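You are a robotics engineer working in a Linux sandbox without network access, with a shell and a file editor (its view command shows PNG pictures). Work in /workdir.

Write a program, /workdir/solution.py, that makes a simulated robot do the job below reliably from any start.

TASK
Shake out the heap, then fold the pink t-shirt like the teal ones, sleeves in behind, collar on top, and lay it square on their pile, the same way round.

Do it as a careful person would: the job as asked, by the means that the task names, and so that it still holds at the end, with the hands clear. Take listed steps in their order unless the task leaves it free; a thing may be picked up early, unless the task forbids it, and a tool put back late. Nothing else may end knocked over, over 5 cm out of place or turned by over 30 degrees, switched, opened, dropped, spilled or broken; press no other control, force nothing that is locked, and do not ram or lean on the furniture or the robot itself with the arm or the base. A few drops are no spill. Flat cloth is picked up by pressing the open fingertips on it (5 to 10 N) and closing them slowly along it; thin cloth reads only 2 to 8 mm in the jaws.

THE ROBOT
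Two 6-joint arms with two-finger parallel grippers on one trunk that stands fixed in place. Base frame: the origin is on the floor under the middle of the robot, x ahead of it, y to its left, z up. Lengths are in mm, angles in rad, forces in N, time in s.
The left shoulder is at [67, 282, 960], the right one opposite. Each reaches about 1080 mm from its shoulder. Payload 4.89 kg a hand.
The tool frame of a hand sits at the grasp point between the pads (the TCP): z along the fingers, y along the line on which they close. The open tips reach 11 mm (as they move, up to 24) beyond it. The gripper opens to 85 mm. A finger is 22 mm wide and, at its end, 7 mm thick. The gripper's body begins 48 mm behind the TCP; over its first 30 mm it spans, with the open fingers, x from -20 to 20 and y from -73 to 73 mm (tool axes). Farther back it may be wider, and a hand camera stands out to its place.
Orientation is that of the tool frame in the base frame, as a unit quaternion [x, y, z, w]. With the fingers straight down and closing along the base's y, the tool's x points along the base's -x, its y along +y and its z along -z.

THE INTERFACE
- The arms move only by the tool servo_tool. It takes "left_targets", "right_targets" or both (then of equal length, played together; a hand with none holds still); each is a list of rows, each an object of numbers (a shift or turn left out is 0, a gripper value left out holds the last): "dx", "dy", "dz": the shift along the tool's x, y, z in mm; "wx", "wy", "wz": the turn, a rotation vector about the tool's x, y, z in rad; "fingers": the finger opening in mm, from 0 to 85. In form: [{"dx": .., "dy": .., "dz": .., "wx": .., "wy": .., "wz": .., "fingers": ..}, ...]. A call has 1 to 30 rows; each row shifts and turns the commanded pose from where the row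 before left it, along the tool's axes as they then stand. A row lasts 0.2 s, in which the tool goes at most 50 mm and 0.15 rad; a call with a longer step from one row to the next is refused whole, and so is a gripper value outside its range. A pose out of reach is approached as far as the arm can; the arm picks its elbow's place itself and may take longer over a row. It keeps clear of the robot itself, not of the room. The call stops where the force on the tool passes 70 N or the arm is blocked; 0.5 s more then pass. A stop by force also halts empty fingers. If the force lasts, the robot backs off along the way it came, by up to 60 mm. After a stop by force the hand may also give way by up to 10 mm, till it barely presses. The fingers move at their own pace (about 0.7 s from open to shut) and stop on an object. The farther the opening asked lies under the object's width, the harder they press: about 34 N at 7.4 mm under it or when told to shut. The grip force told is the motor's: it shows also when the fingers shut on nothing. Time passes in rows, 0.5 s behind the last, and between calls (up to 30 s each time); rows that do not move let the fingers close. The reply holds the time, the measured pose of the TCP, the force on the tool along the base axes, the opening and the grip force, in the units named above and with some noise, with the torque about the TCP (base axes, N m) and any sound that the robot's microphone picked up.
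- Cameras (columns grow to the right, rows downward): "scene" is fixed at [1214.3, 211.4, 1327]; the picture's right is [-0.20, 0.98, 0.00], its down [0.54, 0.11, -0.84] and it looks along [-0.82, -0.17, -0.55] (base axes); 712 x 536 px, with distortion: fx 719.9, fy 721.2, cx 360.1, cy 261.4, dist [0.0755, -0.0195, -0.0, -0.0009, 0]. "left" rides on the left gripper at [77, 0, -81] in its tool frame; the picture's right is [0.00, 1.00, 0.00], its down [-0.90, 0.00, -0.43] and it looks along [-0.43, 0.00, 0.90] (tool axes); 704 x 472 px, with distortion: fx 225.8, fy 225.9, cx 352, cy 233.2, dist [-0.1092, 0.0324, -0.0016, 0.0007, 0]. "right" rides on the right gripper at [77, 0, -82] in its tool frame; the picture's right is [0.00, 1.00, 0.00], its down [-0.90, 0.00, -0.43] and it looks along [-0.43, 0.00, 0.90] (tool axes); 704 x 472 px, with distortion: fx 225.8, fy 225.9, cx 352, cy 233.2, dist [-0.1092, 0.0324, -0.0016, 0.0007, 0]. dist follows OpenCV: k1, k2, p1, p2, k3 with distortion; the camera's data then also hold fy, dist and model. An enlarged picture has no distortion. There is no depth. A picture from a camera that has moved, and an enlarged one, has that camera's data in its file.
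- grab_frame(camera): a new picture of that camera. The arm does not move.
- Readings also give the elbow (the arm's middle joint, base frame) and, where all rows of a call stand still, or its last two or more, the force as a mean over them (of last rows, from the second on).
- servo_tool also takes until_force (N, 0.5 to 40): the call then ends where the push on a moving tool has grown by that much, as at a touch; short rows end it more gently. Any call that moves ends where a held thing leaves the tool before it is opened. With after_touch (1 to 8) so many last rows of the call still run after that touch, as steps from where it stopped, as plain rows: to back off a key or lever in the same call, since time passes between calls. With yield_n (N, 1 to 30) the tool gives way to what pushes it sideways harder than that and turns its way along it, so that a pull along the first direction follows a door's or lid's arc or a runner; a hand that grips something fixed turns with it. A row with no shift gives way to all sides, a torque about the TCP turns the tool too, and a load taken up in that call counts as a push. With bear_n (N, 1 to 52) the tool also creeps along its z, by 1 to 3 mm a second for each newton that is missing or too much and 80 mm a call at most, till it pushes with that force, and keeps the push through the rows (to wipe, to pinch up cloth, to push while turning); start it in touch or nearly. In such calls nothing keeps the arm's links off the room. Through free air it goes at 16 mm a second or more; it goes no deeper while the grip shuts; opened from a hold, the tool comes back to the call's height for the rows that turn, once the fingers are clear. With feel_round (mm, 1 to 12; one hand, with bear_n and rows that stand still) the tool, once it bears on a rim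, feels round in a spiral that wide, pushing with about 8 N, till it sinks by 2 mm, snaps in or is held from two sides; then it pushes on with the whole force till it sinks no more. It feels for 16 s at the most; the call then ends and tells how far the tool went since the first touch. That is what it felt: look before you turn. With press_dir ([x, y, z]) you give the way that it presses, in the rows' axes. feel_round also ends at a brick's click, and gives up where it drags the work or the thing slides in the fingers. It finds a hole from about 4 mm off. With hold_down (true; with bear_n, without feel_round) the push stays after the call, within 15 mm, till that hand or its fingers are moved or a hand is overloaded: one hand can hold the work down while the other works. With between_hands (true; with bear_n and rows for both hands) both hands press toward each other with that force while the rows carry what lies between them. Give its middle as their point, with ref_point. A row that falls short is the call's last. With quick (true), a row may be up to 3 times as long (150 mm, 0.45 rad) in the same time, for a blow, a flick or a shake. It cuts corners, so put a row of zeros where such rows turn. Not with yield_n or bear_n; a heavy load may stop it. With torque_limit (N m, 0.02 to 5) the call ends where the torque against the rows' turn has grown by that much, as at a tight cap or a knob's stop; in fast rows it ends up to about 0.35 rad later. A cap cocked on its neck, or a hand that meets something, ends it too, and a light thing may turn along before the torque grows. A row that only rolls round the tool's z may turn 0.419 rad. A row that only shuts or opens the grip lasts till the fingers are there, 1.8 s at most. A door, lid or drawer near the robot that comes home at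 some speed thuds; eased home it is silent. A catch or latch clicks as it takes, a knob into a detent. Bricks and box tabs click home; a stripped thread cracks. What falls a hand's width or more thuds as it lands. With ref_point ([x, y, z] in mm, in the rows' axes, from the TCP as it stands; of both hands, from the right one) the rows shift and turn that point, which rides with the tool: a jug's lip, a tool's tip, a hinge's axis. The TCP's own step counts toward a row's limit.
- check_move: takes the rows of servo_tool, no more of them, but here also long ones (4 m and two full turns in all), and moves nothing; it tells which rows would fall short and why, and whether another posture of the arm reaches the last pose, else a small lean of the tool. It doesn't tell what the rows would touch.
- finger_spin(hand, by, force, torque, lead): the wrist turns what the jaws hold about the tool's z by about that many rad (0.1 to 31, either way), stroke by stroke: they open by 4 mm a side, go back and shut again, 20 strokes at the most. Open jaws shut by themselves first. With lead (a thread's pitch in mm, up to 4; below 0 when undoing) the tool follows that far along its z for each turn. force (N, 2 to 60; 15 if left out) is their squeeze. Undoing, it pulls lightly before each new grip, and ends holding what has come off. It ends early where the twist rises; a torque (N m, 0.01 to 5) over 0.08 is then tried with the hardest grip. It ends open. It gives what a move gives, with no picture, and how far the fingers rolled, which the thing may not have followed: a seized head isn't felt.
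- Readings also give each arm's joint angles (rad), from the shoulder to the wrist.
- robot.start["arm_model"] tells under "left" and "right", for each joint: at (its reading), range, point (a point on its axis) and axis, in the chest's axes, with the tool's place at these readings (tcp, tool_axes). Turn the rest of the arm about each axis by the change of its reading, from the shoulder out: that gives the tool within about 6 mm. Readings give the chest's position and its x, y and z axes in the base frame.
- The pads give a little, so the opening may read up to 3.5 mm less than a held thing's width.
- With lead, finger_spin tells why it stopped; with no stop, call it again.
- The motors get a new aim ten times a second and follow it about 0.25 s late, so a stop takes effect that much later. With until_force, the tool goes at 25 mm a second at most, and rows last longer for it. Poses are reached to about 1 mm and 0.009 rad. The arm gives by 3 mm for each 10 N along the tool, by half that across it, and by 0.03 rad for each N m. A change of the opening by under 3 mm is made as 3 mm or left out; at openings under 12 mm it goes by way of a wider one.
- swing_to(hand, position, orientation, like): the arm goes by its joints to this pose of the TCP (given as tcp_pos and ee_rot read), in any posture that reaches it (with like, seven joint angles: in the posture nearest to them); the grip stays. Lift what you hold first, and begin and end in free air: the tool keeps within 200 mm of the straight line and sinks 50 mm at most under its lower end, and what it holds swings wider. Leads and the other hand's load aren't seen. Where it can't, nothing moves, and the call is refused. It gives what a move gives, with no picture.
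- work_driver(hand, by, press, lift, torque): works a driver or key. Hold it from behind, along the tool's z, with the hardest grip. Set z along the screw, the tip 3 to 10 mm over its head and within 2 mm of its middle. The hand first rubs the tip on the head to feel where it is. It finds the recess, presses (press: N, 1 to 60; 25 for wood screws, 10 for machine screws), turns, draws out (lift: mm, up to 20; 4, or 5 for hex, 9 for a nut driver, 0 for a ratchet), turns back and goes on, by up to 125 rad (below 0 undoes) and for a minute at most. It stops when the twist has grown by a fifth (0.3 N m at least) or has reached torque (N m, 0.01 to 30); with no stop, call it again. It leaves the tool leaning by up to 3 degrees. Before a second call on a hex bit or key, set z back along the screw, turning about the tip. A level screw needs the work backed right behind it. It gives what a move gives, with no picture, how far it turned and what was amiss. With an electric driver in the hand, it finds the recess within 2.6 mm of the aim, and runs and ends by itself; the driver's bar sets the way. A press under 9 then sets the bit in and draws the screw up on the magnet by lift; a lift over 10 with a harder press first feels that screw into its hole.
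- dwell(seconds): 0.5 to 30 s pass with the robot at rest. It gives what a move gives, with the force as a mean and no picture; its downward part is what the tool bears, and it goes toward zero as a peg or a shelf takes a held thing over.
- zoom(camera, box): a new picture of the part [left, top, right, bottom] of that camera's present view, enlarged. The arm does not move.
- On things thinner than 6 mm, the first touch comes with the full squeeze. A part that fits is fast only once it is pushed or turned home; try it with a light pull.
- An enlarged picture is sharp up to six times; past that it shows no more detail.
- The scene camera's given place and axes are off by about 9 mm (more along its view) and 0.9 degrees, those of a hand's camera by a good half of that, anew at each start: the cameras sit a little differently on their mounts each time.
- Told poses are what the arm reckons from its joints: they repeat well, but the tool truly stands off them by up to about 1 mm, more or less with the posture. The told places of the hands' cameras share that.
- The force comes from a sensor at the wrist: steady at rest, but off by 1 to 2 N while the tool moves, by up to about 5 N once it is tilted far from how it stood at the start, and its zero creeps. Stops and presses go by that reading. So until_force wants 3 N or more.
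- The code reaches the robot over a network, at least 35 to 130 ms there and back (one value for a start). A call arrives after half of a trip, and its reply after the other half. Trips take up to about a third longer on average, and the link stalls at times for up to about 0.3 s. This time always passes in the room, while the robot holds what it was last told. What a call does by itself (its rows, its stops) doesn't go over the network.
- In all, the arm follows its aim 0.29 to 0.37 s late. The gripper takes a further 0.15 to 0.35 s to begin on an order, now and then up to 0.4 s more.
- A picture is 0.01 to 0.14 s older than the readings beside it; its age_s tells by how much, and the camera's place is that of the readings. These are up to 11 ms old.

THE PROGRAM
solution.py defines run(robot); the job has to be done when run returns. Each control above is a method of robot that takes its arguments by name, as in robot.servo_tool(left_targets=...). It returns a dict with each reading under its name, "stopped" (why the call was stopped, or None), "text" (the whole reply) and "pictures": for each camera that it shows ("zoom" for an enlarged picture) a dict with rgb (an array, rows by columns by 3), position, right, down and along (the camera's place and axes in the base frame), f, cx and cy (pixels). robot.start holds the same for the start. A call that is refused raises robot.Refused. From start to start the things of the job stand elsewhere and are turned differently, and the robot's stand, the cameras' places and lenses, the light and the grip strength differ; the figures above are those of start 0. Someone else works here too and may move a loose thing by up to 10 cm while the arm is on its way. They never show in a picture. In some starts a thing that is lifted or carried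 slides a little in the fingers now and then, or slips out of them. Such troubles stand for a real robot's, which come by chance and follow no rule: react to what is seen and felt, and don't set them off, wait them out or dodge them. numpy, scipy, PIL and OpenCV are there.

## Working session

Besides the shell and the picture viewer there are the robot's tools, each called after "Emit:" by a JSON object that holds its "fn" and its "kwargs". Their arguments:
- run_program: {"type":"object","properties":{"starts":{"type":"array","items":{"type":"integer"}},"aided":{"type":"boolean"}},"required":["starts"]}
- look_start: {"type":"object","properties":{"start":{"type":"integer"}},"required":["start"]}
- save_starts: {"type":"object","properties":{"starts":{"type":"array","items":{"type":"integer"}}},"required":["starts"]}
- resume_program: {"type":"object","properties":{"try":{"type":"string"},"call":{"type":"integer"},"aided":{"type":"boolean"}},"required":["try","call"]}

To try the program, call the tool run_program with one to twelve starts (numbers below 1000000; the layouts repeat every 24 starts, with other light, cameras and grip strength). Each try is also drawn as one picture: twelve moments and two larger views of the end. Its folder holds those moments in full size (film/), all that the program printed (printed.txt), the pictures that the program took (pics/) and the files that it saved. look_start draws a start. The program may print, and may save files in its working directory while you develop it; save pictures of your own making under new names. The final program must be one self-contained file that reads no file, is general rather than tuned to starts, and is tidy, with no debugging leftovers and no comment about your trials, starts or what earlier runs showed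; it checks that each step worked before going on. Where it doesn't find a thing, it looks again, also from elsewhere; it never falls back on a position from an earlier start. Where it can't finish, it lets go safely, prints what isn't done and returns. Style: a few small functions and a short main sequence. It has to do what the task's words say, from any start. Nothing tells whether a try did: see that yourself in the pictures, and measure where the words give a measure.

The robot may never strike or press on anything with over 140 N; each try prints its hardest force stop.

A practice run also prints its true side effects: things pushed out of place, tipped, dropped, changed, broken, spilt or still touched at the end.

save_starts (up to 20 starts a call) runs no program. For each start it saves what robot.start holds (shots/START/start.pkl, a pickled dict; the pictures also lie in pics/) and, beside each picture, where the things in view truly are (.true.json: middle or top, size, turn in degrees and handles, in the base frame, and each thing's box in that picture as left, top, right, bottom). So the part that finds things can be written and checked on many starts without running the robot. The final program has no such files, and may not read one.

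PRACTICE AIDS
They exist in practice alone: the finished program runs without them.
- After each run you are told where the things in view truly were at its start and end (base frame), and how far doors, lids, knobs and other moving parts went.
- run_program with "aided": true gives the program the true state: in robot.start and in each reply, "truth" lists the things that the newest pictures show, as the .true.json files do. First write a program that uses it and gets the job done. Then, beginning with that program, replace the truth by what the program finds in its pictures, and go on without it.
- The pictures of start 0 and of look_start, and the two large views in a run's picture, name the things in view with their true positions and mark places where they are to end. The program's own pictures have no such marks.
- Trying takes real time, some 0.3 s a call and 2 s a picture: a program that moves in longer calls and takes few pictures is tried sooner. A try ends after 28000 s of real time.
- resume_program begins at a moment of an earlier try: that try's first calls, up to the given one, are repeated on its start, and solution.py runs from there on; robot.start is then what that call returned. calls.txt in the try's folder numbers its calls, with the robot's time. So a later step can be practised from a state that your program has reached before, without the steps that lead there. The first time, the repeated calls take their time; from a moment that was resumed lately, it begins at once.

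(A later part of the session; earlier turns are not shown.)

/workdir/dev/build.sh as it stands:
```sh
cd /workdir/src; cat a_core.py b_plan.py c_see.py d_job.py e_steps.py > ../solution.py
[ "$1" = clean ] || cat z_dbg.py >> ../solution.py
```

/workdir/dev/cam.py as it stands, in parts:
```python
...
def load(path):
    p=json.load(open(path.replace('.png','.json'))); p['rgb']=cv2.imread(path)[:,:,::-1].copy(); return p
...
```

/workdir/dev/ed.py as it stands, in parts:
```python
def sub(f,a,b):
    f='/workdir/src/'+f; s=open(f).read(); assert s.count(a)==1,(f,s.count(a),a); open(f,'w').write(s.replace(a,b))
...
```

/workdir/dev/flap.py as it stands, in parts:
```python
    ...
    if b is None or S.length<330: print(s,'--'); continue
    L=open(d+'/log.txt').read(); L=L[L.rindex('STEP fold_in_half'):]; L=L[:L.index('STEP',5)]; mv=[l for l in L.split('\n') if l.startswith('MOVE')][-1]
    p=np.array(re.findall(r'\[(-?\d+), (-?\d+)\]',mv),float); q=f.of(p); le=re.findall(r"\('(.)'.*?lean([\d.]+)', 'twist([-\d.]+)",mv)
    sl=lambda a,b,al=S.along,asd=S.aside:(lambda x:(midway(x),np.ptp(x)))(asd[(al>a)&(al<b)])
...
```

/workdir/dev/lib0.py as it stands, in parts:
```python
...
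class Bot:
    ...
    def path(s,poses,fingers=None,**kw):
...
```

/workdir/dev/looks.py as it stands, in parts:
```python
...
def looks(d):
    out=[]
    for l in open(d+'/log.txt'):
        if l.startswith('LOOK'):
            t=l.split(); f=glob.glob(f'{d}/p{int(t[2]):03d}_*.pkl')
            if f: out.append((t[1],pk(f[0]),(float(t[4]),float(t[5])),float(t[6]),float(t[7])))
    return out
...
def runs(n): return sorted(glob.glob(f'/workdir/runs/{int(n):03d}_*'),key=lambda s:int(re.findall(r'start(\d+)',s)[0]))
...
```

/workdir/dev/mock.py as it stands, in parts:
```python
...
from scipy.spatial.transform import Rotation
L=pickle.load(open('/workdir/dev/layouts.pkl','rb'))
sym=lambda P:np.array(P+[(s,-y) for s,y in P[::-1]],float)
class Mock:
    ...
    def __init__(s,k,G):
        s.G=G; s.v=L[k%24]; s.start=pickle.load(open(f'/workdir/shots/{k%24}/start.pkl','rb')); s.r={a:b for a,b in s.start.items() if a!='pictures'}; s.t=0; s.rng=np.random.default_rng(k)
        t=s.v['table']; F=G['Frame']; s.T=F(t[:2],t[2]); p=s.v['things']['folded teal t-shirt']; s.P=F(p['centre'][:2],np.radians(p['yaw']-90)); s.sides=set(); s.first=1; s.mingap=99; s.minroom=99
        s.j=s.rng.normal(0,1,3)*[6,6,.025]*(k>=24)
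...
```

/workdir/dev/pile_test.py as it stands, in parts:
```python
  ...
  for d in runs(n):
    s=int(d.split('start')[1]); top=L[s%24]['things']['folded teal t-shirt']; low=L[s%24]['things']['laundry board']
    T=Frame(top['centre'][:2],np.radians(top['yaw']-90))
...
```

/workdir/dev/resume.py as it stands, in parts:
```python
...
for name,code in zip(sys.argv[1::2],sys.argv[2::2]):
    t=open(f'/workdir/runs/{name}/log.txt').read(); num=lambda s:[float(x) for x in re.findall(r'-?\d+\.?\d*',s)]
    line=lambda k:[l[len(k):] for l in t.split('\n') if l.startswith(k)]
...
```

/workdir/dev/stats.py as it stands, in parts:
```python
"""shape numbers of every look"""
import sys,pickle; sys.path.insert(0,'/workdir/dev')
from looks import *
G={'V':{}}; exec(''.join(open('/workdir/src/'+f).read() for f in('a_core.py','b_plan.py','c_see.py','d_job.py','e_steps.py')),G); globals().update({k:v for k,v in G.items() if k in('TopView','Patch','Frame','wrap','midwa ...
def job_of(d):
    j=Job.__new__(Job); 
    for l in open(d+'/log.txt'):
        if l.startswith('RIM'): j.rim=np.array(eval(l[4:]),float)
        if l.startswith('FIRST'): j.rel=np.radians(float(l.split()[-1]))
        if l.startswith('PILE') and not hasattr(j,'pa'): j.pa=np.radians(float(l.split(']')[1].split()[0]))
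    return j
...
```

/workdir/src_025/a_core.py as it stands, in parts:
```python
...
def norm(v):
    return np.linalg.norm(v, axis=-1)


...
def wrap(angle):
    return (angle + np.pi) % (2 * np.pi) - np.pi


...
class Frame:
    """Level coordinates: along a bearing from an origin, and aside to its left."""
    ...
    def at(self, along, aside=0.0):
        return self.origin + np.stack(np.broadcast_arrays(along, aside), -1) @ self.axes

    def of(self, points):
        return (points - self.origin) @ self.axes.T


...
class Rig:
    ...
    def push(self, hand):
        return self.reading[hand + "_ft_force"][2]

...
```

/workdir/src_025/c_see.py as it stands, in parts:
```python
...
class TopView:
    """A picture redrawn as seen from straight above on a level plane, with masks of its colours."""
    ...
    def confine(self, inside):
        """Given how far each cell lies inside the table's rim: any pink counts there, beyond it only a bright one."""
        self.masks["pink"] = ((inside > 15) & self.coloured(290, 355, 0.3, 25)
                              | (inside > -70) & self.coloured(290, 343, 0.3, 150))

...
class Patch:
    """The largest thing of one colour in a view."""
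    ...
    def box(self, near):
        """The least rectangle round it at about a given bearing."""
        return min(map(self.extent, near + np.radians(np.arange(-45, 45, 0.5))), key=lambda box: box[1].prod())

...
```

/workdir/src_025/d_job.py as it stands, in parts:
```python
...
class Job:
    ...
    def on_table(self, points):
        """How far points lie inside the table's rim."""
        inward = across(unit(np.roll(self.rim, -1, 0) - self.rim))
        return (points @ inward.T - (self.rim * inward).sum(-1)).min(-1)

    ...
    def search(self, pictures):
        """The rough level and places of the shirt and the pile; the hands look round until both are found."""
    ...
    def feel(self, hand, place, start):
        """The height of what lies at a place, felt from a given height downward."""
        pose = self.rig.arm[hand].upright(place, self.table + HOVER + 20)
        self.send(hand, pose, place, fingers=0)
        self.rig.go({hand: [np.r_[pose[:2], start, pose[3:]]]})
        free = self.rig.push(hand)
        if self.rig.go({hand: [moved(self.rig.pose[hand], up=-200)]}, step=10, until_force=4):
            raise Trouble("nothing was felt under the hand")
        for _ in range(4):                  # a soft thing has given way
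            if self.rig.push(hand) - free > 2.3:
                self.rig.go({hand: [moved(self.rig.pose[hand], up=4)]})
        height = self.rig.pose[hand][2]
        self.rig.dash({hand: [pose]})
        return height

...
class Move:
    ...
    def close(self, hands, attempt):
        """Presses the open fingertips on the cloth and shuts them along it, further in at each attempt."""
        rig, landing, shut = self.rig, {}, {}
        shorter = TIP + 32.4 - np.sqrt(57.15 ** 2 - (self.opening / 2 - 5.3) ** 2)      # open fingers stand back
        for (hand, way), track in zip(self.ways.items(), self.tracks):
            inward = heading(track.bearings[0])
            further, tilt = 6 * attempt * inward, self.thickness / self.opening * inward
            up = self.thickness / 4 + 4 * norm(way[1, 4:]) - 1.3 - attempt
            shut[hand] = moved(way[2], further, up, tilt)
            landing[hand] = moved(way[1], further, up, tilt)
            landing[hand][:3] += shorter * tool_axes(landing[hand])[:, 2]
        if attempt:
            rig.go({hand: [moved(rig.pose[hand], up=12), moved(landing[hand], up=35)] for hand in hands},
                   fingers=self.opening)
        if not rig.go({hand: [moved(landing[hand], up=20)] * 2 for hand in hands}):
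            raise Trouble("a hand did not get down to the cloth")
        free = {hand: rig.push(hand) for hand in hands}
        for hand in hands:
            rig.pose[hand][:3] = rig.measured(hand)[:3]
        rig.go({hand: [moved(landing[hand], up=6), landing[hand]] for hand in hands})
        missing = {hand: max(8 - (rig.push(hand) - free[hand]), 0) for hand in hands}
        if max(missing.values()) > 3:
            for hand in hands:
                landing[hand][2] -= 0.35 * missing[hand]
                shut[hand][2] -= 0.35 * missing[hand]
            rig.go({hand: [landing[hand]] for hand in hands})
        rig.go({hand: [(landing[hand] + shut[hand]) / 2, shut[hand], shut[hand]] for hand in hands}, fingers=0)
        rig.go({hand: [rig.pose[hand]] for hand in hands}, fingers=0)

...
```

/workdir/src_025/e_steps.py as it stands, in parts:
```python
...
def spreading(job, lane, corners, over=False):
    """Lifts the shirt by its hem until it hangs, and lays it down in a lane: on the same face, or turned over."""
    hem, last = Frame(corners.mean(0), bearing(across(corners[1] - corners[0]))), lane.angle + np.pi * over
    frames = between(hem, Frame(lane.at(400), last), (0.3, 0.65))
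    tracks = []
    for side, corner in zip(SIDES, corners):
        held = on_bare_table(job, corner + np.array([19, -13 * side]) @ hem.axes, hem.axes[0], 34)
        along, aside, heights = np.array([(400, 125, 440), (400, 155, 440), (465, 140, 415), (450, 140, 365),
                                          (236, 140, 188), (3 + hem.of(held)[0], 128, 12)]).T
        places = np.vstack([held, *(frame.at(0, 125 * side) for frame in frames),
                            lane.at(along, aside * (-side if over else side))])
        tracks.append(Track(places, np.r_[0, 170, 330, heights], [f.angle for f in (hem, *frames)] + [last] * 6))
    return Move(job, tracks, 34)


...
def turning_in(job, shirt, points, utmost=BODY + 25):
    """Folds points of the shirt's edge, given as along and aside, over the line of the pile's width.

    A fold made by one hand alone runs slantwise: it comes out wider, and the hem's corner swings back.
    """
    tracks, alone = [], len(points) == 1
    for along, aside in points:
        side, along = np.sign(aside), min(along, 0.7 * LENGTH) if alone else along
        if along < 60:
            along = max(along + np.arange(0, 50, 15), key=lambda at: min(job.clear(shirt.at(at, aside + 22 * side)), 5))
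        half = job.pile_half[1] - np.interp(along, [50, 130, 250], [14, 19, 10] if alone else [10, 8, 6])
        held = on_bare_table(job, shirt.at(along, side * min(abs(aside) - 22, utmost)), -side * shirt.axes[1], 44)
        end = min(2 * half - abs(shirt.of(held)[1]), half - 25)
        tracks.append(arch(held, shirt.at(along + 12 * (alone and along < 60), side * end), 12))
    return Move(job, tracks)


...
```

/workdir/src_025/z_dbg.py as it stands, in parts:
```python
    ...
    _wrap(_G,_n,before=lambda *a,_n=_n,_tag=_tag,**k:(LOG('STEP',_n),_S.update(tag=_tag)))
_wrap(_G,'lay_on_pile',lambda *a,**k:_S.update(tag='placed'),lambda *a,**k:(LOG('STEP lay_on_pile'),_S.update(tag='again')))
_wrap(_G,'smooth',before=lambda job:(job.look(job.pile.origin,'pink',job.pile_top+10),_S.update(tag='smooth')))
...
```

```bash
cd /workdir; cat > dev/tow.py <<'E'
"""tow: packet before and after, in the top teal's frame"""
import sys,re,pickle; sys.path.insert(0,'/workdir/dev')
from stats import *
G={}; exec(''.join(open('/workdir/src/'+f).read() for f in('a_core.py','b_plan.py','c_see.py','d_job.py','e_steps.py')),G); globals().update({k:v for k,v in G.items() if k in('TopView','Patch','Frame','wrap','midway','bearing','norm','Shape')})
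LY=pickle.load(open('/workdir/dev/layouts.pkl','rb'))
def edges(P,ang):
    b,h=P.box(ang); o=b.of(P.outline)
    f=o[(o[:,0]>h[0]-30)&(abs(o[:,1])<60)]; fold=-np.arctan(np.polyfit(f[:,1],f[:,0],1)[0])
    fl=[np.arctan(np.polyfit(*o[(s*o[:,1]>h[1]-35)&(o[:,0]>-45)&(o[:,0]<75)].T,1)[0]) for s in(1,-1)]
    return b,h,np.degrees([fold,*fl])
R=[]
for n in sys.argv[1:]:
  for d in runs(n):
    s=int(d.split('start')[1].split('_')[0]); LK=looks(d); tags=[x[0] for x in LK]
    if 'placed' not in tags or 'again' not in tags: continue
    top=LY[s%24]['things']['folded teal t-shirt']; T=Frame(top['centre'][:2],np.radians(top['yaw']-90))
    k=max(i for i,t in enumerate(tags) if t=='again'); J=job_of(d)
    def pat(x,z): v=TopView(x[1],x[2],z); v.confine(J.on_table(v.places)); return Patch(v,'pink')
    L=open(d+'/log.txt').read(); pl=re.findall(r'PILE \[\s*([-\d.]+)\s+([-\d.]+)\s*\] ([-\d.]+)',L)[-1]; pl=np.array(pl,float)
    L=L[L.rindex('STEP lay_on_pile'):]; mv=[l for l in L.split('\n') if l.startswith('MOVE')][-1]; le=re.findall(r"\('(.)'.*?lean([\d.]+)', 'twist([-\d.]+)",mv)
    b0,h0,e0=edges(pat(LK[k],748),LK[k][4]+np.pi/2); b1,h1,e1=edges(pat(LK[tags.index('placed')],800),T.angle)
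    a0,a1=np.degrees(wrap(b0.angle-T.angle)),np.degrees(wrap(b1.angle-T.angle)); o0,o1=T.of(b0.origin),T.of(b1.origin); pe=T.of(pl[:2]); pa=np.degrees(wrap(np.radians(pl[2])-T.angle))
    print(s,'L%-2d'%(s%24),'pile est %3.0f %3.0f %4.1f | from %4.0f %4.0f ang %5.1f fold/l/r %3.0f %3.0f %3.0f | at %3.0f %3.0f ang %4.1f fold/l/r %3.0f %3.0f %3.0f'%(*pe,pa,*o0,a0,*e0,*o1,a1,*(e1+a1)),' '.join(a+b+'/'+c for a,b,c in le))
    R.append([len(le),*pe,pa,*o0,a0,*e0,*o1,a1,*(e1+a1)])
np.save('/tmp/tow.npy',R)
E
OMP_NUM_THREADS=1 python dev/tow.py 017 019 024 025 026 | sort -k2,2V
```

```text
1032 L0  pile est   2   3 -0.1 | from -441  -90 ang  -2.2 fold/l/r  -3   0  -5 | at   2  13 ang -5.5 fold/l/r  -5  -4  -7 r0.2/0.00 l0.0/0.00
1128 L0  pile est  -1   1 -0.2 | from -456 -135 ang   9.3 fold/l/r  -1   3  -4 | at   6   1 ang  0.0 fold/l/r   1  -0  -2 r0.2/0.00 l0.0/0.00
1152 L0  pile est   2   3  0.1 | from -444  -92 ang  -5.1 fold/l/r   0   1  -7 | at   5   5 ang  0.0 fold/l/r   2  -1  -3 r0.4/0.00 l0.0/0.00
1105 L1  pile est  -1   3 -0.2 | from -469  -47 ang   2.2 fold/l/r   1   0  -2 | at   0   3 ang  5.0 fold/l/r   4   3   7 l0.0/0.00
1153 L1  pile est  -2   4 -0.6 | from -470  -45 ang  -2.6 fold/l/r   1   1  -4 | at   4   3 ang  4.0 fold/l/r   4   2   6 l0.0/0.00
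1154 L2  pile est   1   2 -0.4 | from -434 -114 ang  12.9 fold/l/r   5   0  -5 | at   2  -4 ang  4.0 fold/l/r   4  -2   5 l0.6/0.00 r0.0/0.00
1035 L3  pile est  -0   2 -0.6 | from -470  -61 ang  15.2 fold/l/r  -1   1 -11 | at   1  -3 ang  5.5 fold/l/r   5   4  -7 l0.0/0.00
1059 L3  pile est   1   1 -0.1 | from -465  -64 ang  22.3 fold/l/r  -1  -3   0 | at   5   3 ang -1.0 fold/l/r   1  -3   1 l0.0/0.00
1083 L3  pile est   0   3 -0.4 | from -456  -59 ang  21.7 fold/l/r  -2   1  -9 | at  -0  -4 ang  3.5 fold/l/r   4   6  -2 l0.0/0.00
1107 L3  pile est   1   2 -0.1 | from -462  -57 ang  18.8 fold/l/r   2  11  -5 | at   1  -1 ang  3.0 fold/l/r   2   9  -5 l0.0/0.00
1155 L3  pile est  -1   3 -0.1 | from -451  -58 ang  19.8 fold/l/r   0  -1  -4 | at   8   8 ang -3.0 fold/l/r  -2  -4  -3 l0.0/0.00
1108 L4  pile est   3   4 -0.5 | from -504  -40 ang  -4.0 fold/l/r   1  -1  -7 | at   4   4 ang  2.0 fold/l/r   4   1   0 l0.0/0.00
1156 L4  pile est   2   3 -0.5 | from -502  -46 ang  -0.9 fold/l/r   1   2  -2 | at   7   8 ang -1.5 fold/l/r  -1  -3   4 l0.0/0.00
1109 L5  pile est  -1   3 -0.7 | from -490  -46 ang   1.8 fold/l/r   0   1  -1 | at   8   3 ang -1.5 fold/l/r  -1   0   1 l0.0/0.00
1157 L5  pile est   1   2 -0.1 | from -478  -44 ang  -3.0 fold/l/r   2  -1   1 | at   6   3 ang  1.0 fold/l/r   3  -1   5 l0.0/0.00
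1134 L6  pile est  -1  -1 -0.1 | from -480  -48 ang  -2.2 fold/l/r  -0  -0  -1 | at  -3  -5 ang  2.5 fold/l/r   3   3   5 l0.6/0.00 r0.0/-0.30
1158 L6  pile est  -1   3 -0.6 | from -476  -48 ang   0.3 fold/l/r  -0  -0  -1 | at  -1   4 ang -2.0 fold/l/r  -5  -3   1 r0.4/0.00 l0.2/-0.30
1111 L7  pile est  -0   3 -0.8 | from -444 -122 ang   4.8 fold/l/r  -0  -2  -2 | at   4  -1 ang -0.5 fold/l/r  -2  -2  -1 l0.0/0.00
1135 L7  pile est   4   4 -0.4 | from -450 -127 ang   3.7 fold/l/r   1   3  -1 | at  10  10 ang -2.0 fold/l/r  -2  -2  -0 l0.0/0.00
1159 L7  pile est  -1   5  0.0 | from -449 -134 ang   8.5 fold/l/r   5  -3  -1 | at   4  18 ang -8.0 fold/l/r  -5 -10  -7 l0.0/0.00
1064 L8  pile est   2   0  0.4 | from -457   44 ang -11.7 fold/l/r   1  -1  -4 | at   3   1 ang  0.5 fold/l/r   1  -1  -4 l0.0/0.00
1112 L8  pile est   1   2 -0.2 | from -467   49 ang -18.2 fold/l/r  -1   0  -9 | at   4   2 ang -1.0 fold/l/r  -1  -2  -8 l0.0/0.00
1136 L8  pile est   0   2 -0.1 | from -460   54 ang -10.2 fold/l/r   2   6  -5 | at  -1 -11 ang  8.5 fold/l/r   6   9   1 l0.0/0.00
1160 L8  pile est  -1   4 -0.5 | from -459   42 ang -13.4 fold/l/r  -1  -0  -9 | at   7   8 ang -2.5 fold/l/r  -2  -5  -8 l0.0/0.00
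1161 L9  pile est   2   4  0.7 | from -474  -28 ang  -8.3 fold/l/r  -0  -2   0 | at   6   7 ang -4.0 fold/l/r  -4  -6   4 r0.6/0.00 l0.2/-0.00
1162 L10 pile est  -2   4 -0.9 | from -462  -66 ang  -0.8 fold/l/r   2   0   2 | at   5  10 ang -4.0 fold/l/r  -4  -8   2 r0.4/0.30 l0.2/0.00
1043 L11 pile est   0   1 -1.4 | from -381 -252 ang  70.5 fold/l/r  -1   0  -6 | at   7  -3 ang -1.5 fold/l/r  -2  -1  -7 l0.0/0.00
1067 L11 pile est   1  -0 -1.4 | from -419 -240 ang  67.1 fold/l/r  -1  -2   4 | at   5  -1 ang -2.0 fold/l/r  -2  -5  -1 l0.0/0.00
1115 L11 pile est  -1   3 -0.7 | from -390 -244 ang  69.4 fold/l/r   1  -0   1 | at   4  -3 ang  5.0 fold/l/r   5   2   8 l0.0/0.00
1139 L11 pile est  -1   2 -0.7 | from -413 -258 ang  71.2 fold/l/r   4   1  -6 | at  -1   3 ang -3.0 fold/l/r  -2  -2  -8 l0.0/0.00
1163 L11 pile est  -1   1 -0.9 | from -388 -246 ang  70.6 fold/l/r  -1   1  -3 | at  10   4 ang -3.0 fold/l/r  -3  -6  -4 l0.0/0.00
1140 L12 pile est  -1   3 -0.5 | from -460 -116 ang  12.1 fold/l/r  -0  -3  -3 | at   5   5 ang -0.5 fold/l/r  -1  -6   0 r0.6/0.00 l0.0/0.00
1164 L12 pile est  -1   3 -0.7 | from -445 -130 ang   9.2 fold/l/r  -1  -1   3 | at  -3   0 ang  1.5 fold/l/r   0  -0   6 r0.6/0.00 l0.2/0.00
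1117 L13 pile est  -1   3  0.2 | from -470 -140 ang  13.1 fold/l/r  -1  -0   3 | at   3  15 ang -7.5 fold/l/r  -8  -6  -8 l0.0/0.00
1165 L13 pile est  -0   5 -0.2 | from -453 -133 ang   4.6 fold/l/r   2   0  -3 | at   6   5 ang  3.5 fold/l/r   4   1   3 l0.0/0.00
1118 L14 pile est   2   4 -0.3 | from -455  -79 ang  -0.7 fold/l/r   1   2  -2 | at   4  -3 ang  2.5 fold/l/r   3   1   1 l0.0/0.00
1142 L14 pile est  -2   3 -0.7 | from -451  -87 ang   1.8 fold/l/r  -1   0  -0 | at   2  10 ang -3.5 fold/l/r  -4  -4  -3 l0.0/0.00
1166 L14 pile est   1   2 -0.4 | from -446  -77 ang  -0.9 fold/l/r   1  -1  -3 | at   1   4 ang -2.5 fold/l/r  -0  -4  -3 l0.0/0.00
1167 L15 pile est  -1   4 -1.3 | from -462 -113 ang   6.1 fold/l/r   0   2   0 | at  -5   0 ang  5.0 fold/l/r   2  -1   6 l0.6/0.00 r0.0/0.00
1168 L16 pile est  -3   2 -0.9 | from -473 -143 ang   9.6 fold/l/r  -1  -1  -0 | at  -2   3 ang -0.5 fold/l/r  -5  -3   3 r0.4/0.00 l0.0/-0.30
1169 L17 pile est  -1   3 -0.5 | from -466  -16 ang -18.1 fold/l/r  -1   1  -3 | at  -1   4 ang -2.5 fold/l/r  -2  -3  -4 l0.2/0.00 r0.0/0.00
1050 L18 pile est  -0   4 -0.6 | from -413 -143 ang  48.5 fold/l/r  -0   2   1 | at   4  10 ang -3.5 fold/l/r  -5  -3  -4 l0.0/0.00
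1074 L18 pile est  -1   7  0.1 | from -417 -151 ang  48.0 fold/l/r  -2   1   7 | at  -7  22 ang -11.0 fold/l/r -11 -10  -6 l0.0/0.00
1122 L18 pile est  -1   4 -0.5 | from -432 -141 ang  49.9 fold/l/r   6  -9  -0 | at  12  12 ang -3.0 fold/l/r   1 -16  -6 l0.0/0.00
1146 L18 pile est  -0   5 -0.4 | from -423 -162 ang  52.0 fold/l/r  -3   2 -10 | at  12  11 ang -4.5 fold/l/r  -0  -3  -6 l0.0/0.00
1170 L18 pile est  -2   4 -0.9 | from -406 -140 ang  45.5 fold/l/r   4  -0  -1 | at   0  -2 ang  3.0 fold/l/r   4   2  -3 l0.0/0.00
1147 L19 pile est   1   2 -0.4 | from -456 -135 ang   6.4 fold/l/r  -2  -0  -0 | at   5   1 ang  5.0 fold/l/r   2   2   8 l0.0/0.00
1171 L19 pile est  -0   4 -1.0 | from -450 -131 ang   5.9 fold/l/r  -2  -1  -2 | at   1  10 ang -2.0 fold/l/r  -4  -3  -1 l0.0/0.00
1172 L20 pile est   1   5 -0.4 | from -473  -23 ang  -0.1 fold/l/r  -1   1  -2 | at   2   6 ang -1.5 fold/l/r  -2  -3   1 r0.4/0.00 l0.2/-0.30
1173 L21 pile est  -1   1 -0.8 | from -490   -0 ang  -8.7 fold/l/r  -1  -1  -1 | at  -1  -5 ang  0.5 fold/l/r  -0  -1   5 l0.6/0.00 r0.0/0.00
1054 L22 pile est   1   4 -0.1 | from -357 -247 ang  73.4 fold/l/r  -3   0 -11 | at  -4   0 ang  0.5 fold/l/r  -1   1 -10 l0.0/0.00
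1078 L22 pile est  -0   4 -0.5 | from -367 -250 ang  72.7 fold/l/r   2   0  -3 | at  -4  -2 ang  1.0 fold/l/r   3  -1  -3 l0.0/0.00
1126 L22 pile est  -1   6  0.2 | from -370 -243 ang  74.1 fold/l/r   0  -2 -10 | at   2  11 ang -3.5 fold/l/r  -1  -4 -12 l0.0/0.00
1150 L22 pile est  -1   4  0.1 | from -381 -243 ang  66.1 fold/l/r   1  -2  -5 | at   6   7 ang  0.5 fold/l/r   1  -3  -1 l0.0/0.00
1174 L22 pile est  -1   4 -0.5 | from -383 -223 ang  66.6 fold/l/r   3  -0  -0 | at  -2   2 ang  0.5 fold/l/r   5  -2   1 l0.0/0.00
1175 L23 pile est   2   3  0.0 | from -466   13 ang -14.0 fold/l/r  -0   0  -1 | at  -0   7 ang -2.0 fold/l/r  -4  -4  -2 l0.6/0.00 r0.0/0.00
```

```bash
cd /workdir; cat > /tmp/t10.py <<'E'
import sys,re,pickle; sys.path.insert(0,'/workdir/dev')
from stats import *
G={}; exec(''.join(open('/workdir/src/'+f).read() for f in('a_core.py','b_plan.py','c_see.py','d_job.py','e_steps.py')),G); Frame=G['Frame']
LY=pickle.load(open('/workdir/dev/layouts.pkl','rb'))
num=lambda s:np.array(re.findall(r'-?\d+\.?\d*',s),float)
for n in sys.argv[1:]:
  for d in runs(n):
    s=int(d.split('start')[1].split('_')[0]); v=LY[s%24]; L=open(d+'/log.txt').read()
    la=num(re.search(r'LANE (.*) rel',L)[1]); lane=Frame(la[:2],np.radians(la[2])); T=Frame(v['table'][:2],v['table'][2])
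    b=v['things'].get('laundry board') or v['things']['folded teal t-shirt']; B=Frame(b['centre'][:2],np.radians(b['yaw']-90))
    pl=num(re.search(r'PILE (.*)',L)[1]); P=Frame(pl[:2],np.radians(pl[2]))
    edge=[-B.of(P.at(-pl[3]/2-44,a))[0]-130 for a in(70,-70)]
    m=[num(x) for x in re.findall(r'measure (.*)',L[:L.index('STEP fold_in_half')])]; fl=[x for x in m if x[3]>340 and x[4]>250][0]; st=m[-1]; S=Frame(st[:2],np.radians(st[2]))
    print(s,'L%-2d'%(s%24),'board' if 'laundry board' in v['things'] else 'noboard','margin',np.int32(edge),'lane u',np.int32(T.of(lane.at(0,np.array([145,-145])))[:,1]),'flat hem',np.int32(lane.of(fl[:2])),'turn %.1f'%(fl[2]-la[2]),'L',fl[3],'strip hem',np.int32(lane.of(st[:2])),st[3],'u',int(T.of(st[:2])[1]),'to board',np.int32(-B.of(S.at(st[3],np.array([62,-62])))[:,0]-130))
E
python /tmp/t10.py 024 025 026 | sort -k2,2V
```

```text
1128 L0  board margin [6 4] lane u [-21  14] flat hem [0 7] turn -0.2 L 390.0 strip hem [-6  5] 396.0 u -10 to board [21 -2]
1130 L2  board margin [5 1] lane u [-7 13] flat hem [ -2 -12] turn 0.8 L 400.0 strip hem [  0 -17] 400.0 u 5 to board [ 14 -17]Traceback (most recent call last):
  File "/tmp/t10.py", line 13, in <module>
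    m=[num(x) for x in re.findall(r'measure (.*)',L[:L.index('STEP fold_in_half')])]; fl=[x for x in m if x[3]>340 and x[4]>250][0]; st=m[-1]; S=Frame(st[:2],np.radians(st[2]))
                                                     ~~~~~~~^^^^^^^^^^^^^^^^^^^^^
ValueError: substring not found
```

```bash
cd /workdir; sed -i "s/v=LY\[s%24\]; L=open(d+'\/log.txt').read()/v=LY[s%24]; L=open(d+'\/log.txt').read()\n    if 'STEP fold_in_half' not in L: continue/" /tmp/t10.py; python /tmp/t10.py 024 025 026 | sort -k2,2V
```

```text
1128 L0  board margin [6 4] lane u [-21  14] flat hem [0 7] turn -0.2 L 390.0 strip hem [-6  5] 396.0 u -10 to board [21 -2]
1152 L0  board margin [5 1] lane u [  0 -15] flat hem [9 1] turn -1.0 L 395.0 strip hem [ 9 -3] 392.0 u 1 to board [-2  0]
1153 L1  board margin [6 5] lane u [21  6] flat hem [12 -1] turn -1.0 L 385.0 strip hem [10  0] 384.0 u 25 to board [27 30]
1130 L2  board margin [5 1] lane u [-7 13] flat hem [ -2 -12] turn 0.8 L 400.0 strip hem [  0 -17] 400.0 u 5 to board [ 14 -17]
1154 L2  board margin [4 2] lane u [-8 12] flat hem [ 7 -4] turn 1.0 L 387.0 strip hem [ 7 -6] 388.0 u 10 to board [25 -8]
1155 L3  board margin [8 7] lane u [ 14 128] flat hem [7 0] turn 1.5 L 397.0 strip hem [12  0] 387.0 u 82 to board [66 20]
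1156 L4  board margin [2 0] lane u [13 34] flat hem [17  0] turn 0.5 L 379.0 strip hem [ 7 -3] 388.0 u 32 to board [65 59]
1157 L5  board margin [6 1] lane u [10 25] flat hem [9 1] turn -1.5 L 395.0 strip hem [7 2] 394.0 u 25 to board [37 39]
1134 L6  board margin [9 7] lane u [ 2 13] flat hem [2 3] turn -0.2 L 391.0 strip hem [0 5] 393.0 u 7 to board [39 40]
1158 L6  board margin [5 5] lane u [4 9] flat hem [ 4 -3] turn -0.5 L 394.0 strip hem [ 3 -3] 393.0 u 11 to board [34 37]
1135 L7  board margin [7 5] lane u [ 6 37] flat hem [ 3 10] turn -4.3 L 387.0 strip hem [0 8] 389.0 u 22 to board [21  7]
1159 L7  board margin [8 5] lane u [ 4 35] flat hem [6 1] turn -1.0 L 389.0 strip hem [ 1 -1] 389.0 u 22 to board [28  6]
1136 L8  board margin [6 4] lane u [-15  -5] flat hem [5 9] turn 2.3 L 381.0 strip hem [-2 -1] 390.0 u -13 to board [22 32]
1160 L8  board margin [6 4] lane u [-18  -8] flat hem [9 1] turn -1.5 L 394.0 strip hem [7 0] 393.0 u -5 to board [10 36]
1161 L9  board margin [4 0] lane u [38 13] flat hem [ 8 -1] turn -1.5 L 390.0 strip hem [ 5 -9] 390.0 u 31 to board [22 37]
1162 L10 board margin [9 6] lane u [-19  -8] flat hem [14  4] turn -1.0 L 391.0 strip hem [10  2] 392.0 u -4 to board [20 20]
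1139 L11 board margin [8 5] lane u [ 20 295] flat hem [-18  25] turn -1.2 L 392.0 strip hem [-19  17] 392.0 u 135 to board [240 122]
1163 L11 board margin [8 5] lane u [ 19 294] flat hem [6 0] turn 1.0 L 396.0 strip hem [3 2] 396.0 u 156 to board [215  97]
1140 L12 board margin [5 3] lane u [ 6 31] flat hem [ 2 13] turn -1.4 L 389.0 strip hem [-1  9] 389.0 u 17 to board [34 10]
1164 L12 board margin [4 4] lane u [ 8 29] flat hem [6 5] turn 0.5 L 388.0 strip hem [4 0] 387.0 u 24 to board [27  5]
1165 L13 board margin [6 3] lane u [39 50] flat hem [12  3] turn -3.0 L 389.0 strip hem [10  6] 389.0 u 55 to board [21  8]
1142 L14 board margin [6 6] lane u [-13 -14] flat hem [11 -3] turn 0.4 L 388.0 strip hem [ 9 -4] 386.0 u -5 to board [8 9]
1166 L14 board margin [6 5] lane u [-23 -18] flat hem [8 0] turn -1.0 L 399.0 strip hem [ 6 -3] 397.0 u -14 to board [8 5]
1167 L15 board margin [6 4] lane u [ 8 13] flat hem [-5 11] turn -0.5 L 394.0 strip hem [-5  7] 394.0 u 5 to board [34 10]
1168 L16 noboard margin [12 14] lane u [12  7] flat hem [13  2] turn -2.5 L 383.0 strip hem [10  2] 385.0 u 21 to board [56 44]
1169 L17 board margin [6 5] lane u [-9  0] flat hem [2 4] turn 0.0 L 399.0 strip hem [ 5 24] 389.0 u 0 to board [23 63]
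1146 L18 noboard margin [11 12] lane u [-16 192] flat hem [-4  0] turn 6.0 L 387.0 strip hem [-8  2] 389.0 u 80 to board [171  71]
1170 L18 noboard margin [12 14] lane u [-19 189] flat hem [10 -5] turn 0.5 L 392.0 strip hem [10  0] 391.0 u 92 to board [115  25]
1147 L19 board margin [7 4] lane u [-6  8] flat hem [-3 13] turn -2.6 L 401.0 strip hem [-4 10] 401.0 u -4 to board [27  8]
1171 L19 board margin [6 4] lane u [-7  7] flat hem [ 9 -1] turn -2.0 L 394.0 strip hem [ 9 -4] 392.0 u 10 to board [22  2]
1172 L20 board margin [5 4] lane u [-7 -2] flat hem [13  4] turn -0.5 L 390.0 strip hem [13  4] 390.0 u 8 to board [40 39]
1173 L21 board margin [6 3] lane u [16 -8] flat hem [9 0] turn 0.0 L 381.0 strip hem [ 4 -2] 384.0 u 8 to board [40 59]
1150 L22 board margin [6 4] lane u [  2 255] flat hem [0 2] turn 0.1 L 391.0 strip hem [2 8] 385.0 u 123 to board [186  71]
1174 L22 board margin [7 5] lane u [  0 252] flat hem [11  5] turn -1.0 L 391.0 strip hem [12  9] 389.0 u 124 to board [191  76]
1175 L23 board margin [3 0] lane u [1 6] flat hem [10  0] turn -0.5 L 388.0 strip hem [7 2] 387.0 u 11 to board [21 44]
```

```bash
cd /workdir; cat dev/resume.py; python - <<'E'
exec(open('dev/ed.py').read())
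f='e_steps.py'
sub(f,"(3 + hem.of(held)[0], 128, 12)","(hem.of(held)[0] - 3, 128, 12)")
sub(f,"[14, 19, 10] if alone","[15, 19, 13] if alone")
f='d_job.py'
sub(f,"up=-200)]}, step=10, until_force=4)","up=-200)]}, step=3, until_force=4)")
sub(f,"up = self.thickness / 4 + 4 * norm(way[1, 4:]) - 1.3 - attempt","up = self.thickness / 4 + 5.5 * norm(way[1, 4:]) - 1.3 - attempt")
sub(f,"""        missing = {hand: max(8 - (rig.push(hand) - free[hand]), 0) for hand in hands}
        if max(missing.values()) > 3:
""","""        pushes = {hand: rig.push(hand) - free[hand] for hand in hands}
        missing = {hand: np.clip(push, 8, 11) - push for hand, push in pushes.items()}
        if max(map(abs, missing.values())) > 3:
""")
E
grep -n "LOOK\|STEP\|TROUBLE" runs/024_start1131/log.txt | cut -c1-100 | head -40;  grep -n "LOOK\|STEP\|TROUBLE" runs/024_start1130/log.txt | cut -c1-100 | head -30
```

```text
"""resume.py RUN_startK 'code' ... : builds solution.py that rebuilds the job from a log and runs code"""
import sys,re,os,numpy as np
os.system('sh /workdir/dev/build.sh'); out='\nRES={}\n'
for name,code in zip(sys.argv[1::2],sys.argv[2::2]):
    t=open(f'/workdir/runs/{name}/log.txt').read(); num=lambda s:[float(x) for x in re.findall(r'-?\d+\.?\d*',s)]
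    line=lambda k:[l[len(k):] for l in t.split('\n') if l.startswith(k)]
    st=dict(felt=[num(l)[0] for l in line('felt')],pile=num(line('PILE')[0]),rim=eval(line('RIM')[0]),lane=num(line('LANE')[0])[:3],shift={l.split()[0]:num(l) for l in line('shift')},code=code)
    out+=f'RES[{name.split("start")[1]}]={st!r}\n'
out+='''
def _run(robot):
    st=RES[int(_os.getcwd().split('start')[-1].split('_')[0])]
    robot.start=dict(robot.start,arm_model={'left':{'point':[[60,420,0]]},'right':{'point':[[60,-420,0]]}})
    job=Job(robot); job.pile_top,job.table=st['felt']; p=st['pile']; job.pile=Frame(p[:2],np.radians(p[2])); job.pile_half=np.array(p[3:5])/2; job.rim=np.array(st['rim'],float)
    job.camera_shift={h:np.array(v) for h,v in st['shift'].items()}; lane=_S['lane']=Frame(st['lane'][:2],np.radians(st['lane'][2])); job.shirt=lane.at(100)
    LOG('RIM',st['rim']); LOG('PILE',np.round(job.pile.origin,1),'%.1f'%np.degrees(job.pile.angle))
    exec(st['code'],globals(),locals())
'''
open('/workdir/solution.py','a').write(out)
23:LOOK pile 17 at 298 768 772 0.000 area 31911 print 604 left
28:LOOK start 20 at 614 498 737 0.834 area 26520 print 102 left
34:LOOK start 23 at 612 498 739 1.183 area 27585 print 0 left
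37:STEP shake_out
57:LOOK laid 38 at 567 505 739 1.183 area 85803 print 537 left
61:STEP spread
79:LOOK flat 52 at 610 586 739 1.183 area 112470 print 0 left
83:STEP shake_out
103:LOOK laid 67 at 536 541 739 1.183 area 62100 print 0 left
107:STEP spread
109:TROUBLE in approach : the cloth cannot be taken where it lies
110:TROUBLE in pinch : the cloth cannot be taken where it lies
111:TROUBLE in spread : the cloth cannot be taken where it lies
126:LOOK flat 79 at 543 469 739 1.183 area 51520 print 0 left
130:STEP shake_out
150:LOOK laid 94 at 792 563 739 1.183 area 25731 print 0 left
154:STEP shake_out
157:TROUBLE in approach : the cloth cannot be taken where it lies
158:TROUBLE in pinch : the cloth cannot be taken where it lies
159:TROUBLE in shake_out : the cloth cannot be taken where it lies
174:LOOK laid 106 at 739 530 739 1.183 area 32433 print 1 left
178:STEP shake_out
181:TROUBLE in approach : the cloth cannot be taken where it lies
182:TROUBLE in pinch : the cloth cannot be taken where it lies
183:TROUBLE in shake_out : the cloth cannot be taken where it lies
198:LOOK laid 118 at 682 513 739 1.183 area 37320 print 0 left
202:STEP shake_out
220:TROUBLE in open_out : the shirt is not shaken out flat
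221:TROUBLE in fold : the shirt is not shaken out flat
224:LOOK laid 133 at 582 505 739 1.183 area 80311 print 4 left
227:STEP shake_out
247:LOOK laid 148 at 570 544 739 1.183 area 74124 print 489 left
251:STEP shake_out
271:LOOK laid 163 at 542 537 739 1.183 area 51664 print 421 left
275:STEP shake_out
295:LOOK laid 178 at 506 547 739 1.183 area 49072 print 209 left
299:STEP shake_out
302:TROUBLE in approach : the cloth cannot be taken where it lies
303:TROUBLE in pinch : the cloth cannot be taken where it lies
304:TROUBLE in shake_out : the cloth cannot be taken where it lies
23:LOOK pile 17 at 694 137 772 0.000 area 30852 print 532 left
33:LOOK start 24 at 700 -230 736 -0.099 area 27825 print 0 right
39:LOOK start 27 at 699 -229 738 0.075 area 28500 print 0 right
42:STEP shake_out
63:LOOK laid 42 at 769 -211 738 0.075 area 89379 print 588 right
67:STEP spread
85:LOOK flat 56 at 760 -209 738 0.075 area 120935 print 0 right
89:STEP fold_sides
104:LOOK strip 68 at 824 -207 740 0.075 area 91527 print 0 right
122:LOOK strip 80 at 778 -208 740 0.075 area 62892 print 0 right
126:STEP fold_in_half
141:LOOK half 92 at 786 -319 744 0.075 area 29450 print 21 right
145:TROUBLE in fold_in_half : the shirt is not folded to the pile's size
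146:TROUBLE in fold : the shirt is not folded to the pile's size
149:LOOK half 95 at 786 -319 738 0.075 area 30226 print 26 right
152:STEP shake_out
168:TROUBLE in carry : the cloth could not be carried all the way
169:TROUBLE in shake_out : the cloth could not be carried all the way
172:LOOK laid 109 at 682 -285 738 0.075 area 24972 print 55 right
175:STEP shake_out
195:LOOK laid 124 at 777 -207 738 0.075 area 69203 print 0 right
199:STEP shake_out
220:LOOK laid 140 at 754 -189 738 0.075 area 77298 print 0 right
224:STEP spread
243:LOOK flat 155 at 820 -213 738 0.075 area 123381 print 0 right
247:STEP shake_out
267:LOOK laid 170 at 748 -196 738 0.075 area 73266 print 0 right
271:STEP spread
290:LOOK flat 185 at 769 -231 738 0.075 area 89734 print 0 right
294:STEP shake_out
```

```bash
cd /workdir; C="attempts(2, fold, job, lane); attempts(3, lay_on_pile, job, lane); check_pile(job)"; python dev/resume.py 024_start1131 "$C" 024_start1130 "$C"; tail -12 solution.py | cut -c1-200; sed -n 50,56p runs/024_start1131/calls.txt | cut -c1-150
```

```text
RES={}
RES[1131]={'felt': [788.1, 739.1], 'pile': [299.4, 767.9, 137.8, 198.0, 183.0], 'rim': [[1073, 734], [1049, 782], [950, 911], [941, 920], [914, 944], [899, 956], [621, 1173], [609, 1182], [588, 1197],
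RES[1130]={'felt': [788.2, 738.9], 'pile': [693.4, 138.5, 84.3, 194.0, 179.0], 'rim': [[1217, 159], [1199, 318], [1196, 330], [1178, 384], [1175, 390], [1166, 399], [1157, 402], [977, 402], [689, 399]

def _run(robot):
    st=RES[int(_os.getcwd().split('start')[-1].split('_')[0])]
    robot.start=dict(robot.start,arm_model={'left':{'point':[[60,420,0]]},'right':{'point':[[60,-420,0]]}})
    job=Job(robot); job.pile_top,job.table=st['felt']; p=st['pile']; job.pile=Frame(p[:2],np.radians(p[2])); job.pile_half=np.array(p[3:5])/2; job.rim=np.array(st['rim'],float)
    job.camera_shift={h:np.array(v) for h,v in st['shift'].items()}; lane=_S['lane']=Frame(st['lane'][:2],np.radians(st['lane'][2])); job.shirt=lane.at(100)
    LOG('RIM',st['rim']); LOG('PILE',np.round(job.pile.origin,1),'%.1f'%np.degrees(job.pile.angle))
    exec(st['code'],globals(),locals())
50 91.9 s servo_tool
51 94.2 s servo_tool
52 94.3 s zoom
53 95.0 s grab_frame
54 101.5 s servo_tool
55 101.6 s grab_frame
56 104.2 s servo_tool
```

Emit:
{"fn": "resume_program", "kwargs": {"try": "024_start1131", "call": 53}}

```text
start 1131: the program ran to its end; ended at 350 s after 145 calls; force stops 0; side effects: none; picture: runs/027_start1131/film.png
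truly, at the start (base frame, mm): pink t-shirt middle [614.0, 495.0, 773.0], its own corners (two of the hem, then the upper outer ends) [[522.0, 520.0, 746.0], [588.0, 461.0, 742.0], [648.0, 394.0, 742.0], [626.0, 595.0, 741.0]], the middle of its top edge [709.0, 482.0, 755.0], 23% lying open; folded teal t-shirt middle [300.0, 770.0, 779.0], turned -132.0 degrees; folded teal t-shirt middle [301.0, 762.0, 759.0], turned -135.0 degrees; laundry board middle [302.0, 763.0, 744.0], turned -133.0 degrees
truly, at the end (base frame, mm): pink t-shirt middle [286.0, 779.0, 803.0], its own corners (two of the hem, then the upper outer ends) [[369.0, 737.0, 801.0], [312.0, 705.0, 797.0], [282.0, 713.0, 807.0], [269.0, 842.0, 794.0]], the middle of its top edge [365.0, 727.0, 804.0], 27% lying open; folded teal t-shirt middle [286.0, 784.0, 779.0], turned -132.0 degrees; folded teal t-shirt middle [301.0, 762.0, 759.0], turned -135.0 degrees; laundry board middle [302.0, 763.0, 744.0], turned -133.0 degrees
```

Emit:
{"fn": "resume_program", "kwargs": {"try": "024_start1130", "call": 93}}

```text
start 1130: the program crashed; ended at 196 s after 36 calls; force stops 0; side effects: toddler tee on the floor; picture: runs/028_start1130/film.png
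truly, at the start (base frame, mm): pink t-shirt middle [687.0, -232.0, 773.0], its own corners (two of the hem, then the upper outer ends) [[668.0, -138.0, 746.0], [645.0, -224.0, 742.0], [612.0, -307.0, 742.0], [782.0, -198.0, 741.0]], the middle of its top edge [717.0, -323.0, 755.0], 23% lying open; folded teal t-shirt middle [697.0, 137.0, 779.0], turned 174.0 degrees; folded teal t-shirt middle [691.0, 132.0, 759.0], turned 171.0 degrees; laundry board middle [693.0, 131.0, 744.0], turned 173.0 degrees
truly, at the end (base frame, mm): pink t-shirt middle [854.0, -485.0, 25.0], its own corners (two of the hem, then the upper outer ends) [[777.0, -602.0, 10.0], [844.0, -420.0, 1.0], [910.0, -622.0, 14.0], [804.0, -342.0, 73.0]], the middle of its top edge [904.0, -516.0, 27.0], 30% lying open
Traceback (most recent call last):
  File "solution.py", line 577, in look
    patch = Patch(view, colour)
  File "solution.py", line 395, in __init__
    raise Trouble(f"nothing {colour} is in view")
<run_path>.Trouble: nothing pink is in view

During handling of the above exception, another exception occurred:

Traceback (most recent call last):
  File "solution.py", line 1296, in run
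    try: _run(Spy(robot))
         ~~~~^^^^^^^^^^^^
  File "solution.py", line 1310, in _run
    exec(st['code'],globals(),locals())
    ~~~~^^^^^^^^^^^^^^^^^^^^^^^^^^^^^^^
  File "<string>", line 1, in <module>
  File "solution.py", line 1043, in attempts
    return step(*arguments)
  File "solution.py", line 1260, in new
    try: r=old(*a,**k)
           ~~~^^^^^^^^
  File "solution.py", line 1188, in fold
    strip = fold_sides(job, open_out(job, lane))
                            ~~~~~~~~^^^^^^^^^^^
  File "solution.py", line 1260, in new
    try: r=old(*a,**k)
           ~~~^^^^^^^^
  File "solution.py", line 1092, in open_out
    patch = job.look_at_shirt()
  File "solution.py", line 587, in look_at_shirt
    patch = self.look(self.shirt, "pink", self.table + thickness)
  File "solution.py", line 1260, in new
    try: r=old(*a,**k)
           ~~~^^^^^^^^
  File "solution.py", line 579, in look
    place = self.search([])[1 + (colour == "teal")]
            ~~~~~~~~~~~^^^^
  File "solution.py", line 1260, in new
    try: r=old(*a,**k)
           ~~~^^^^^^^^
  File "solution.py", line 518, in search
    raise Trouble("the shirt and the pile were not both found")
<run_path>.Trouble: the shirt and the pile were not both found
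```

```bash
cd /workdir; grep -v "glance\|undist\|zoom\|grab" runs/028_start1130/log.txt | cut -c1-250 | head -60; grep -E "^(STEP|TROUBLE|DISTURBED|span)" runs/027_start1131/log.txt | cut -c1-60 | tr '\n' ';'; python dev/looks.py 027 -H 300 -r 2.2 -c 7; cp /tmp/m.png /tmp/m27.png
```

```text
variant
RIM [[1217, 159], [1199, 318], [1196, 330], [1178, 384], [1175, 390], [1166, 399], [1157, 402], [977, 402], [689, 399], [623, 396], [611, 393], [602, 390], [578, 378], [557, 357], [551, 348], [548, 342], [542, 324], [539, 309], [539, 108], [540, -390
PILE [693.4 138.5] 84.3
1 t 150.0 dt2 rows 1 l:[471.4, 292.5, 1084.2] F[0.4, -0.3, -0.4] w70.0 g0.0 r:[777.6, -301.7, 1177.7] F[0.2, 0.2, 0.1] w70.7 g0.1 
LOOK start 2 at 787 -319 738 0.070 area 30258 print 39 right
STEP shake_out
FIRST [ 709 -305] rel -5
MOVE cost 1.7 [('l', [715, -273], [555, -76], 'lean0.4', 'twist0.00'), ('r', [860, -369], [938, -151], 'lean0.0', 'twist0.00')]
4 t 156.1 dt6 rows 6 l:[708.1, -268.0, 893.5] F[0.6, -0.3, 0.0] w45.2 g0.0 r:[861.3, -370.1, 893.6] F[0.3, 0.0, 0.0] w44.8 g0.0 
6 t 158.8 dt13 rows 4 l:[708.7, -269.0, 781.4] F[0.4, -0.3, 0.6] w45.2 g0.0 r:[861.5, -369.9, 780.4] F[0.4, 0.3, 0.3] w44.8 g0.0 
7 t 159.9 dt11 rows 2 l:[708.5, -269.1, 765.6] F[-0.1, 0.4, 8.6] w45.5 g1.2 r:[860.9, -370.2, 765.1] F[-1.2, 0.3, 10.5] w45.2 g2.1 
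8 t 162.0 dt24 rows 3 l:[707.9, -268.6, 767.4] F[2.2, -0.5, 8.4] w7.6 g33.0 r:[861.0, -370.8, 767.6] F[-1.1, -0.9, 11.7] w6.5 g4.2 
9 t 162.9 dt10 rows 1 l:[707.9, -268.5, 767.5] F[1.9, -0.6, 8.3] w7.6 g33.1 r:[861.0, -370.7, 767.6] F[-1.2, -0.9, 11.2] w6.5 g4.8 
10 t 165.8 dt42 rows 11 l:[517.5, -314.8, 1081.5] F[0.2, 0.0, 0.7] w0.0 g0.1 r:[874.5, -396.1, 1083.2] F[0.0, -0.3, 0.4] w3.2 g36.7 stopped in row 11 (left hand): the held thing left the tool; the commanded pose is now the measured one
11 t 168.9 dt31 rows 12 l:[707.5, -268.3, 772.8] F[0.7, -0.8, 0.0] w0.0 g0.0 r:[860.9, -370.3, 775.9] F[0.8, 0.4, 1.4] w3.2 g36.6 
12 t 169.8 dt11 rows 1 r:[861.0, -370.5, 776.0] F[0.6, 0.7, 1.1] w3.2 g36.3 
13 t 171.2 dt16 rows 1 l:[707.6, -268.4, 773.0] F[0.7, -0.6, -0.3] w40.0 g0.0 r:[860.8, -370.1, 774.8] F[0.6, 0.8, -0.1] w40.0 g0.1 
14 t 172.7 dt11 rows 4 l:[707.4, -268.2, 941.1] F[0.1, -0.6, 0.4] w40.0 g0.0 r:[860.6, -369.9, 943.1] F[0.4, 0.1, -0.3] w40.0 g0.0 
TROUBLE in carry : the cloth could not be carried all the way
TROUBLE in shake_out : the cloth could not be carried all the way
15 t 174.8 dt3 rows 6 l:[471.3, 292.2, 1083.8] F[-0.1, -0.6, -0.4] w70.0 g0.1 r:[791.4, -318.5, 1177.9] F[-0.1, 0.5, 0.1] w70.0 g0.1 
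17 t 176.8 dt2 rows 3 l:[501.3, 329.7, 1244.1] F[-0.5, -0.3, -0.3] w84.8 g0.1 r:[501.0, -330.2, 1243.0] F[0.7, 0.7, 0.9] w85.1 g0.0 
20 t 179.1 dt3 rows 3 l:[474.7, 594.6, 1244.1] F[0.7, -0.3, -0.3] w84.8 g0.1 r:[373.0, -97.6, 1242.4] F[0.0, 0.3, -0.3] w85.1 g0.1 
23 t 182.3 dt2 rows 5 l:[373.6, 96.8, 1243.7] F[0.7, -0.2, 0.8] w84.8 g0.0 r:[473.7, -596.3, 1243.8] F[-0.3, 0.5, 0.6] w85.1 g0.2 
TROUBLE in search : the shirt and the pile were not both found
TROUBLE in look : the shirt and the pile were not both found
TROUBLE in open_out : the shirt and the pile were not both found
TROUBLE in fold : the shirt and the pile were not both found
26 t 186.7 dt3 rows 4 l:[373.8, 96.1, 1243.3] F[-0.3, -0.4, 0.7] w70.0 g0.0 r:[791.8, -319.2, 1177.9] F[-0.4, -0.3, -0.1] w70.0 g0.2 
28 t 189.3 dt2 rows 3 l:[502.1, 329.6, 1243.7] F[-0.5, -0.4, 0.4] w84.8 g0.0 r:[501.0, -331.1, 1242.5] F[0.2, 0.5, 0.5] w85.1 g0.0 
31 t 191.5 dt2 rows 3 l:[474.5, 594.8, 1244.0] F[-0.2, -0.1, 0.4] w84.8 g0.1 r:[372.8, -96.7, 1242.6] F[0.0, 0.7, 0.3] w85.1 g0.0 
34 t 195.6 dt5 rows 5 l:[375.0, 97.3, 1243.4] F[0.4, -0.6, 0.1] w84.8 g0.0 r:[475.2, -594.9, 1243.1] F[0.1, -0.1, -0.3] w85.1 g0.1 
TROUBLE in search : the shirt and the pile were not both found
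TROUBLE in look : the shirt and the pile were not both found
TROUBLE in open_out : the shirt and the pile were not both found
TROUBLE in fold : the shirt and the pile were not both found
Traceback (most recent call last):
  File "solution.py", line 577, in look
    patch = Patch(view, colour)
  File "solution.py", line 395, in __init__
    raise Trouble(f"nothing {colour} is in view")
<run_path>.Trouble: nothing pink is in view

During handling of the above exception, another exception occurred:

Traceback (most recent call last):
  File "solution.py", line 1296, in run
    try: _run(Spy(robot))
         ~~~~^^^^^^^^^^^^
  File "solution.py", line 1310, in _run
    exec(st['code'],globals(),locals())
    ~~~~^^^^^^^^^^^^^^^^^^^^^^^^^^^^^^^
  File "<string>", line 1, in <module>
  File "solution.py", line 1043, in attempts
    return step(*arguments)
  File "solution.py", line 1260, in new
    try: r=old(*a,**k)
           ~~~^^^^^^^^
  File "solution.py", line 1188, in fold
    strip = fold_sides(job, open_out(job, lane))
STEP spread;span 276;STEP spread;span 288;STEP spread;span 281;STEP spread;span 284;STEP spread;span 286;STEP fold_sides;STEP fold_in_half;STEP tuck_in;STEP lay_on_pile;
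```

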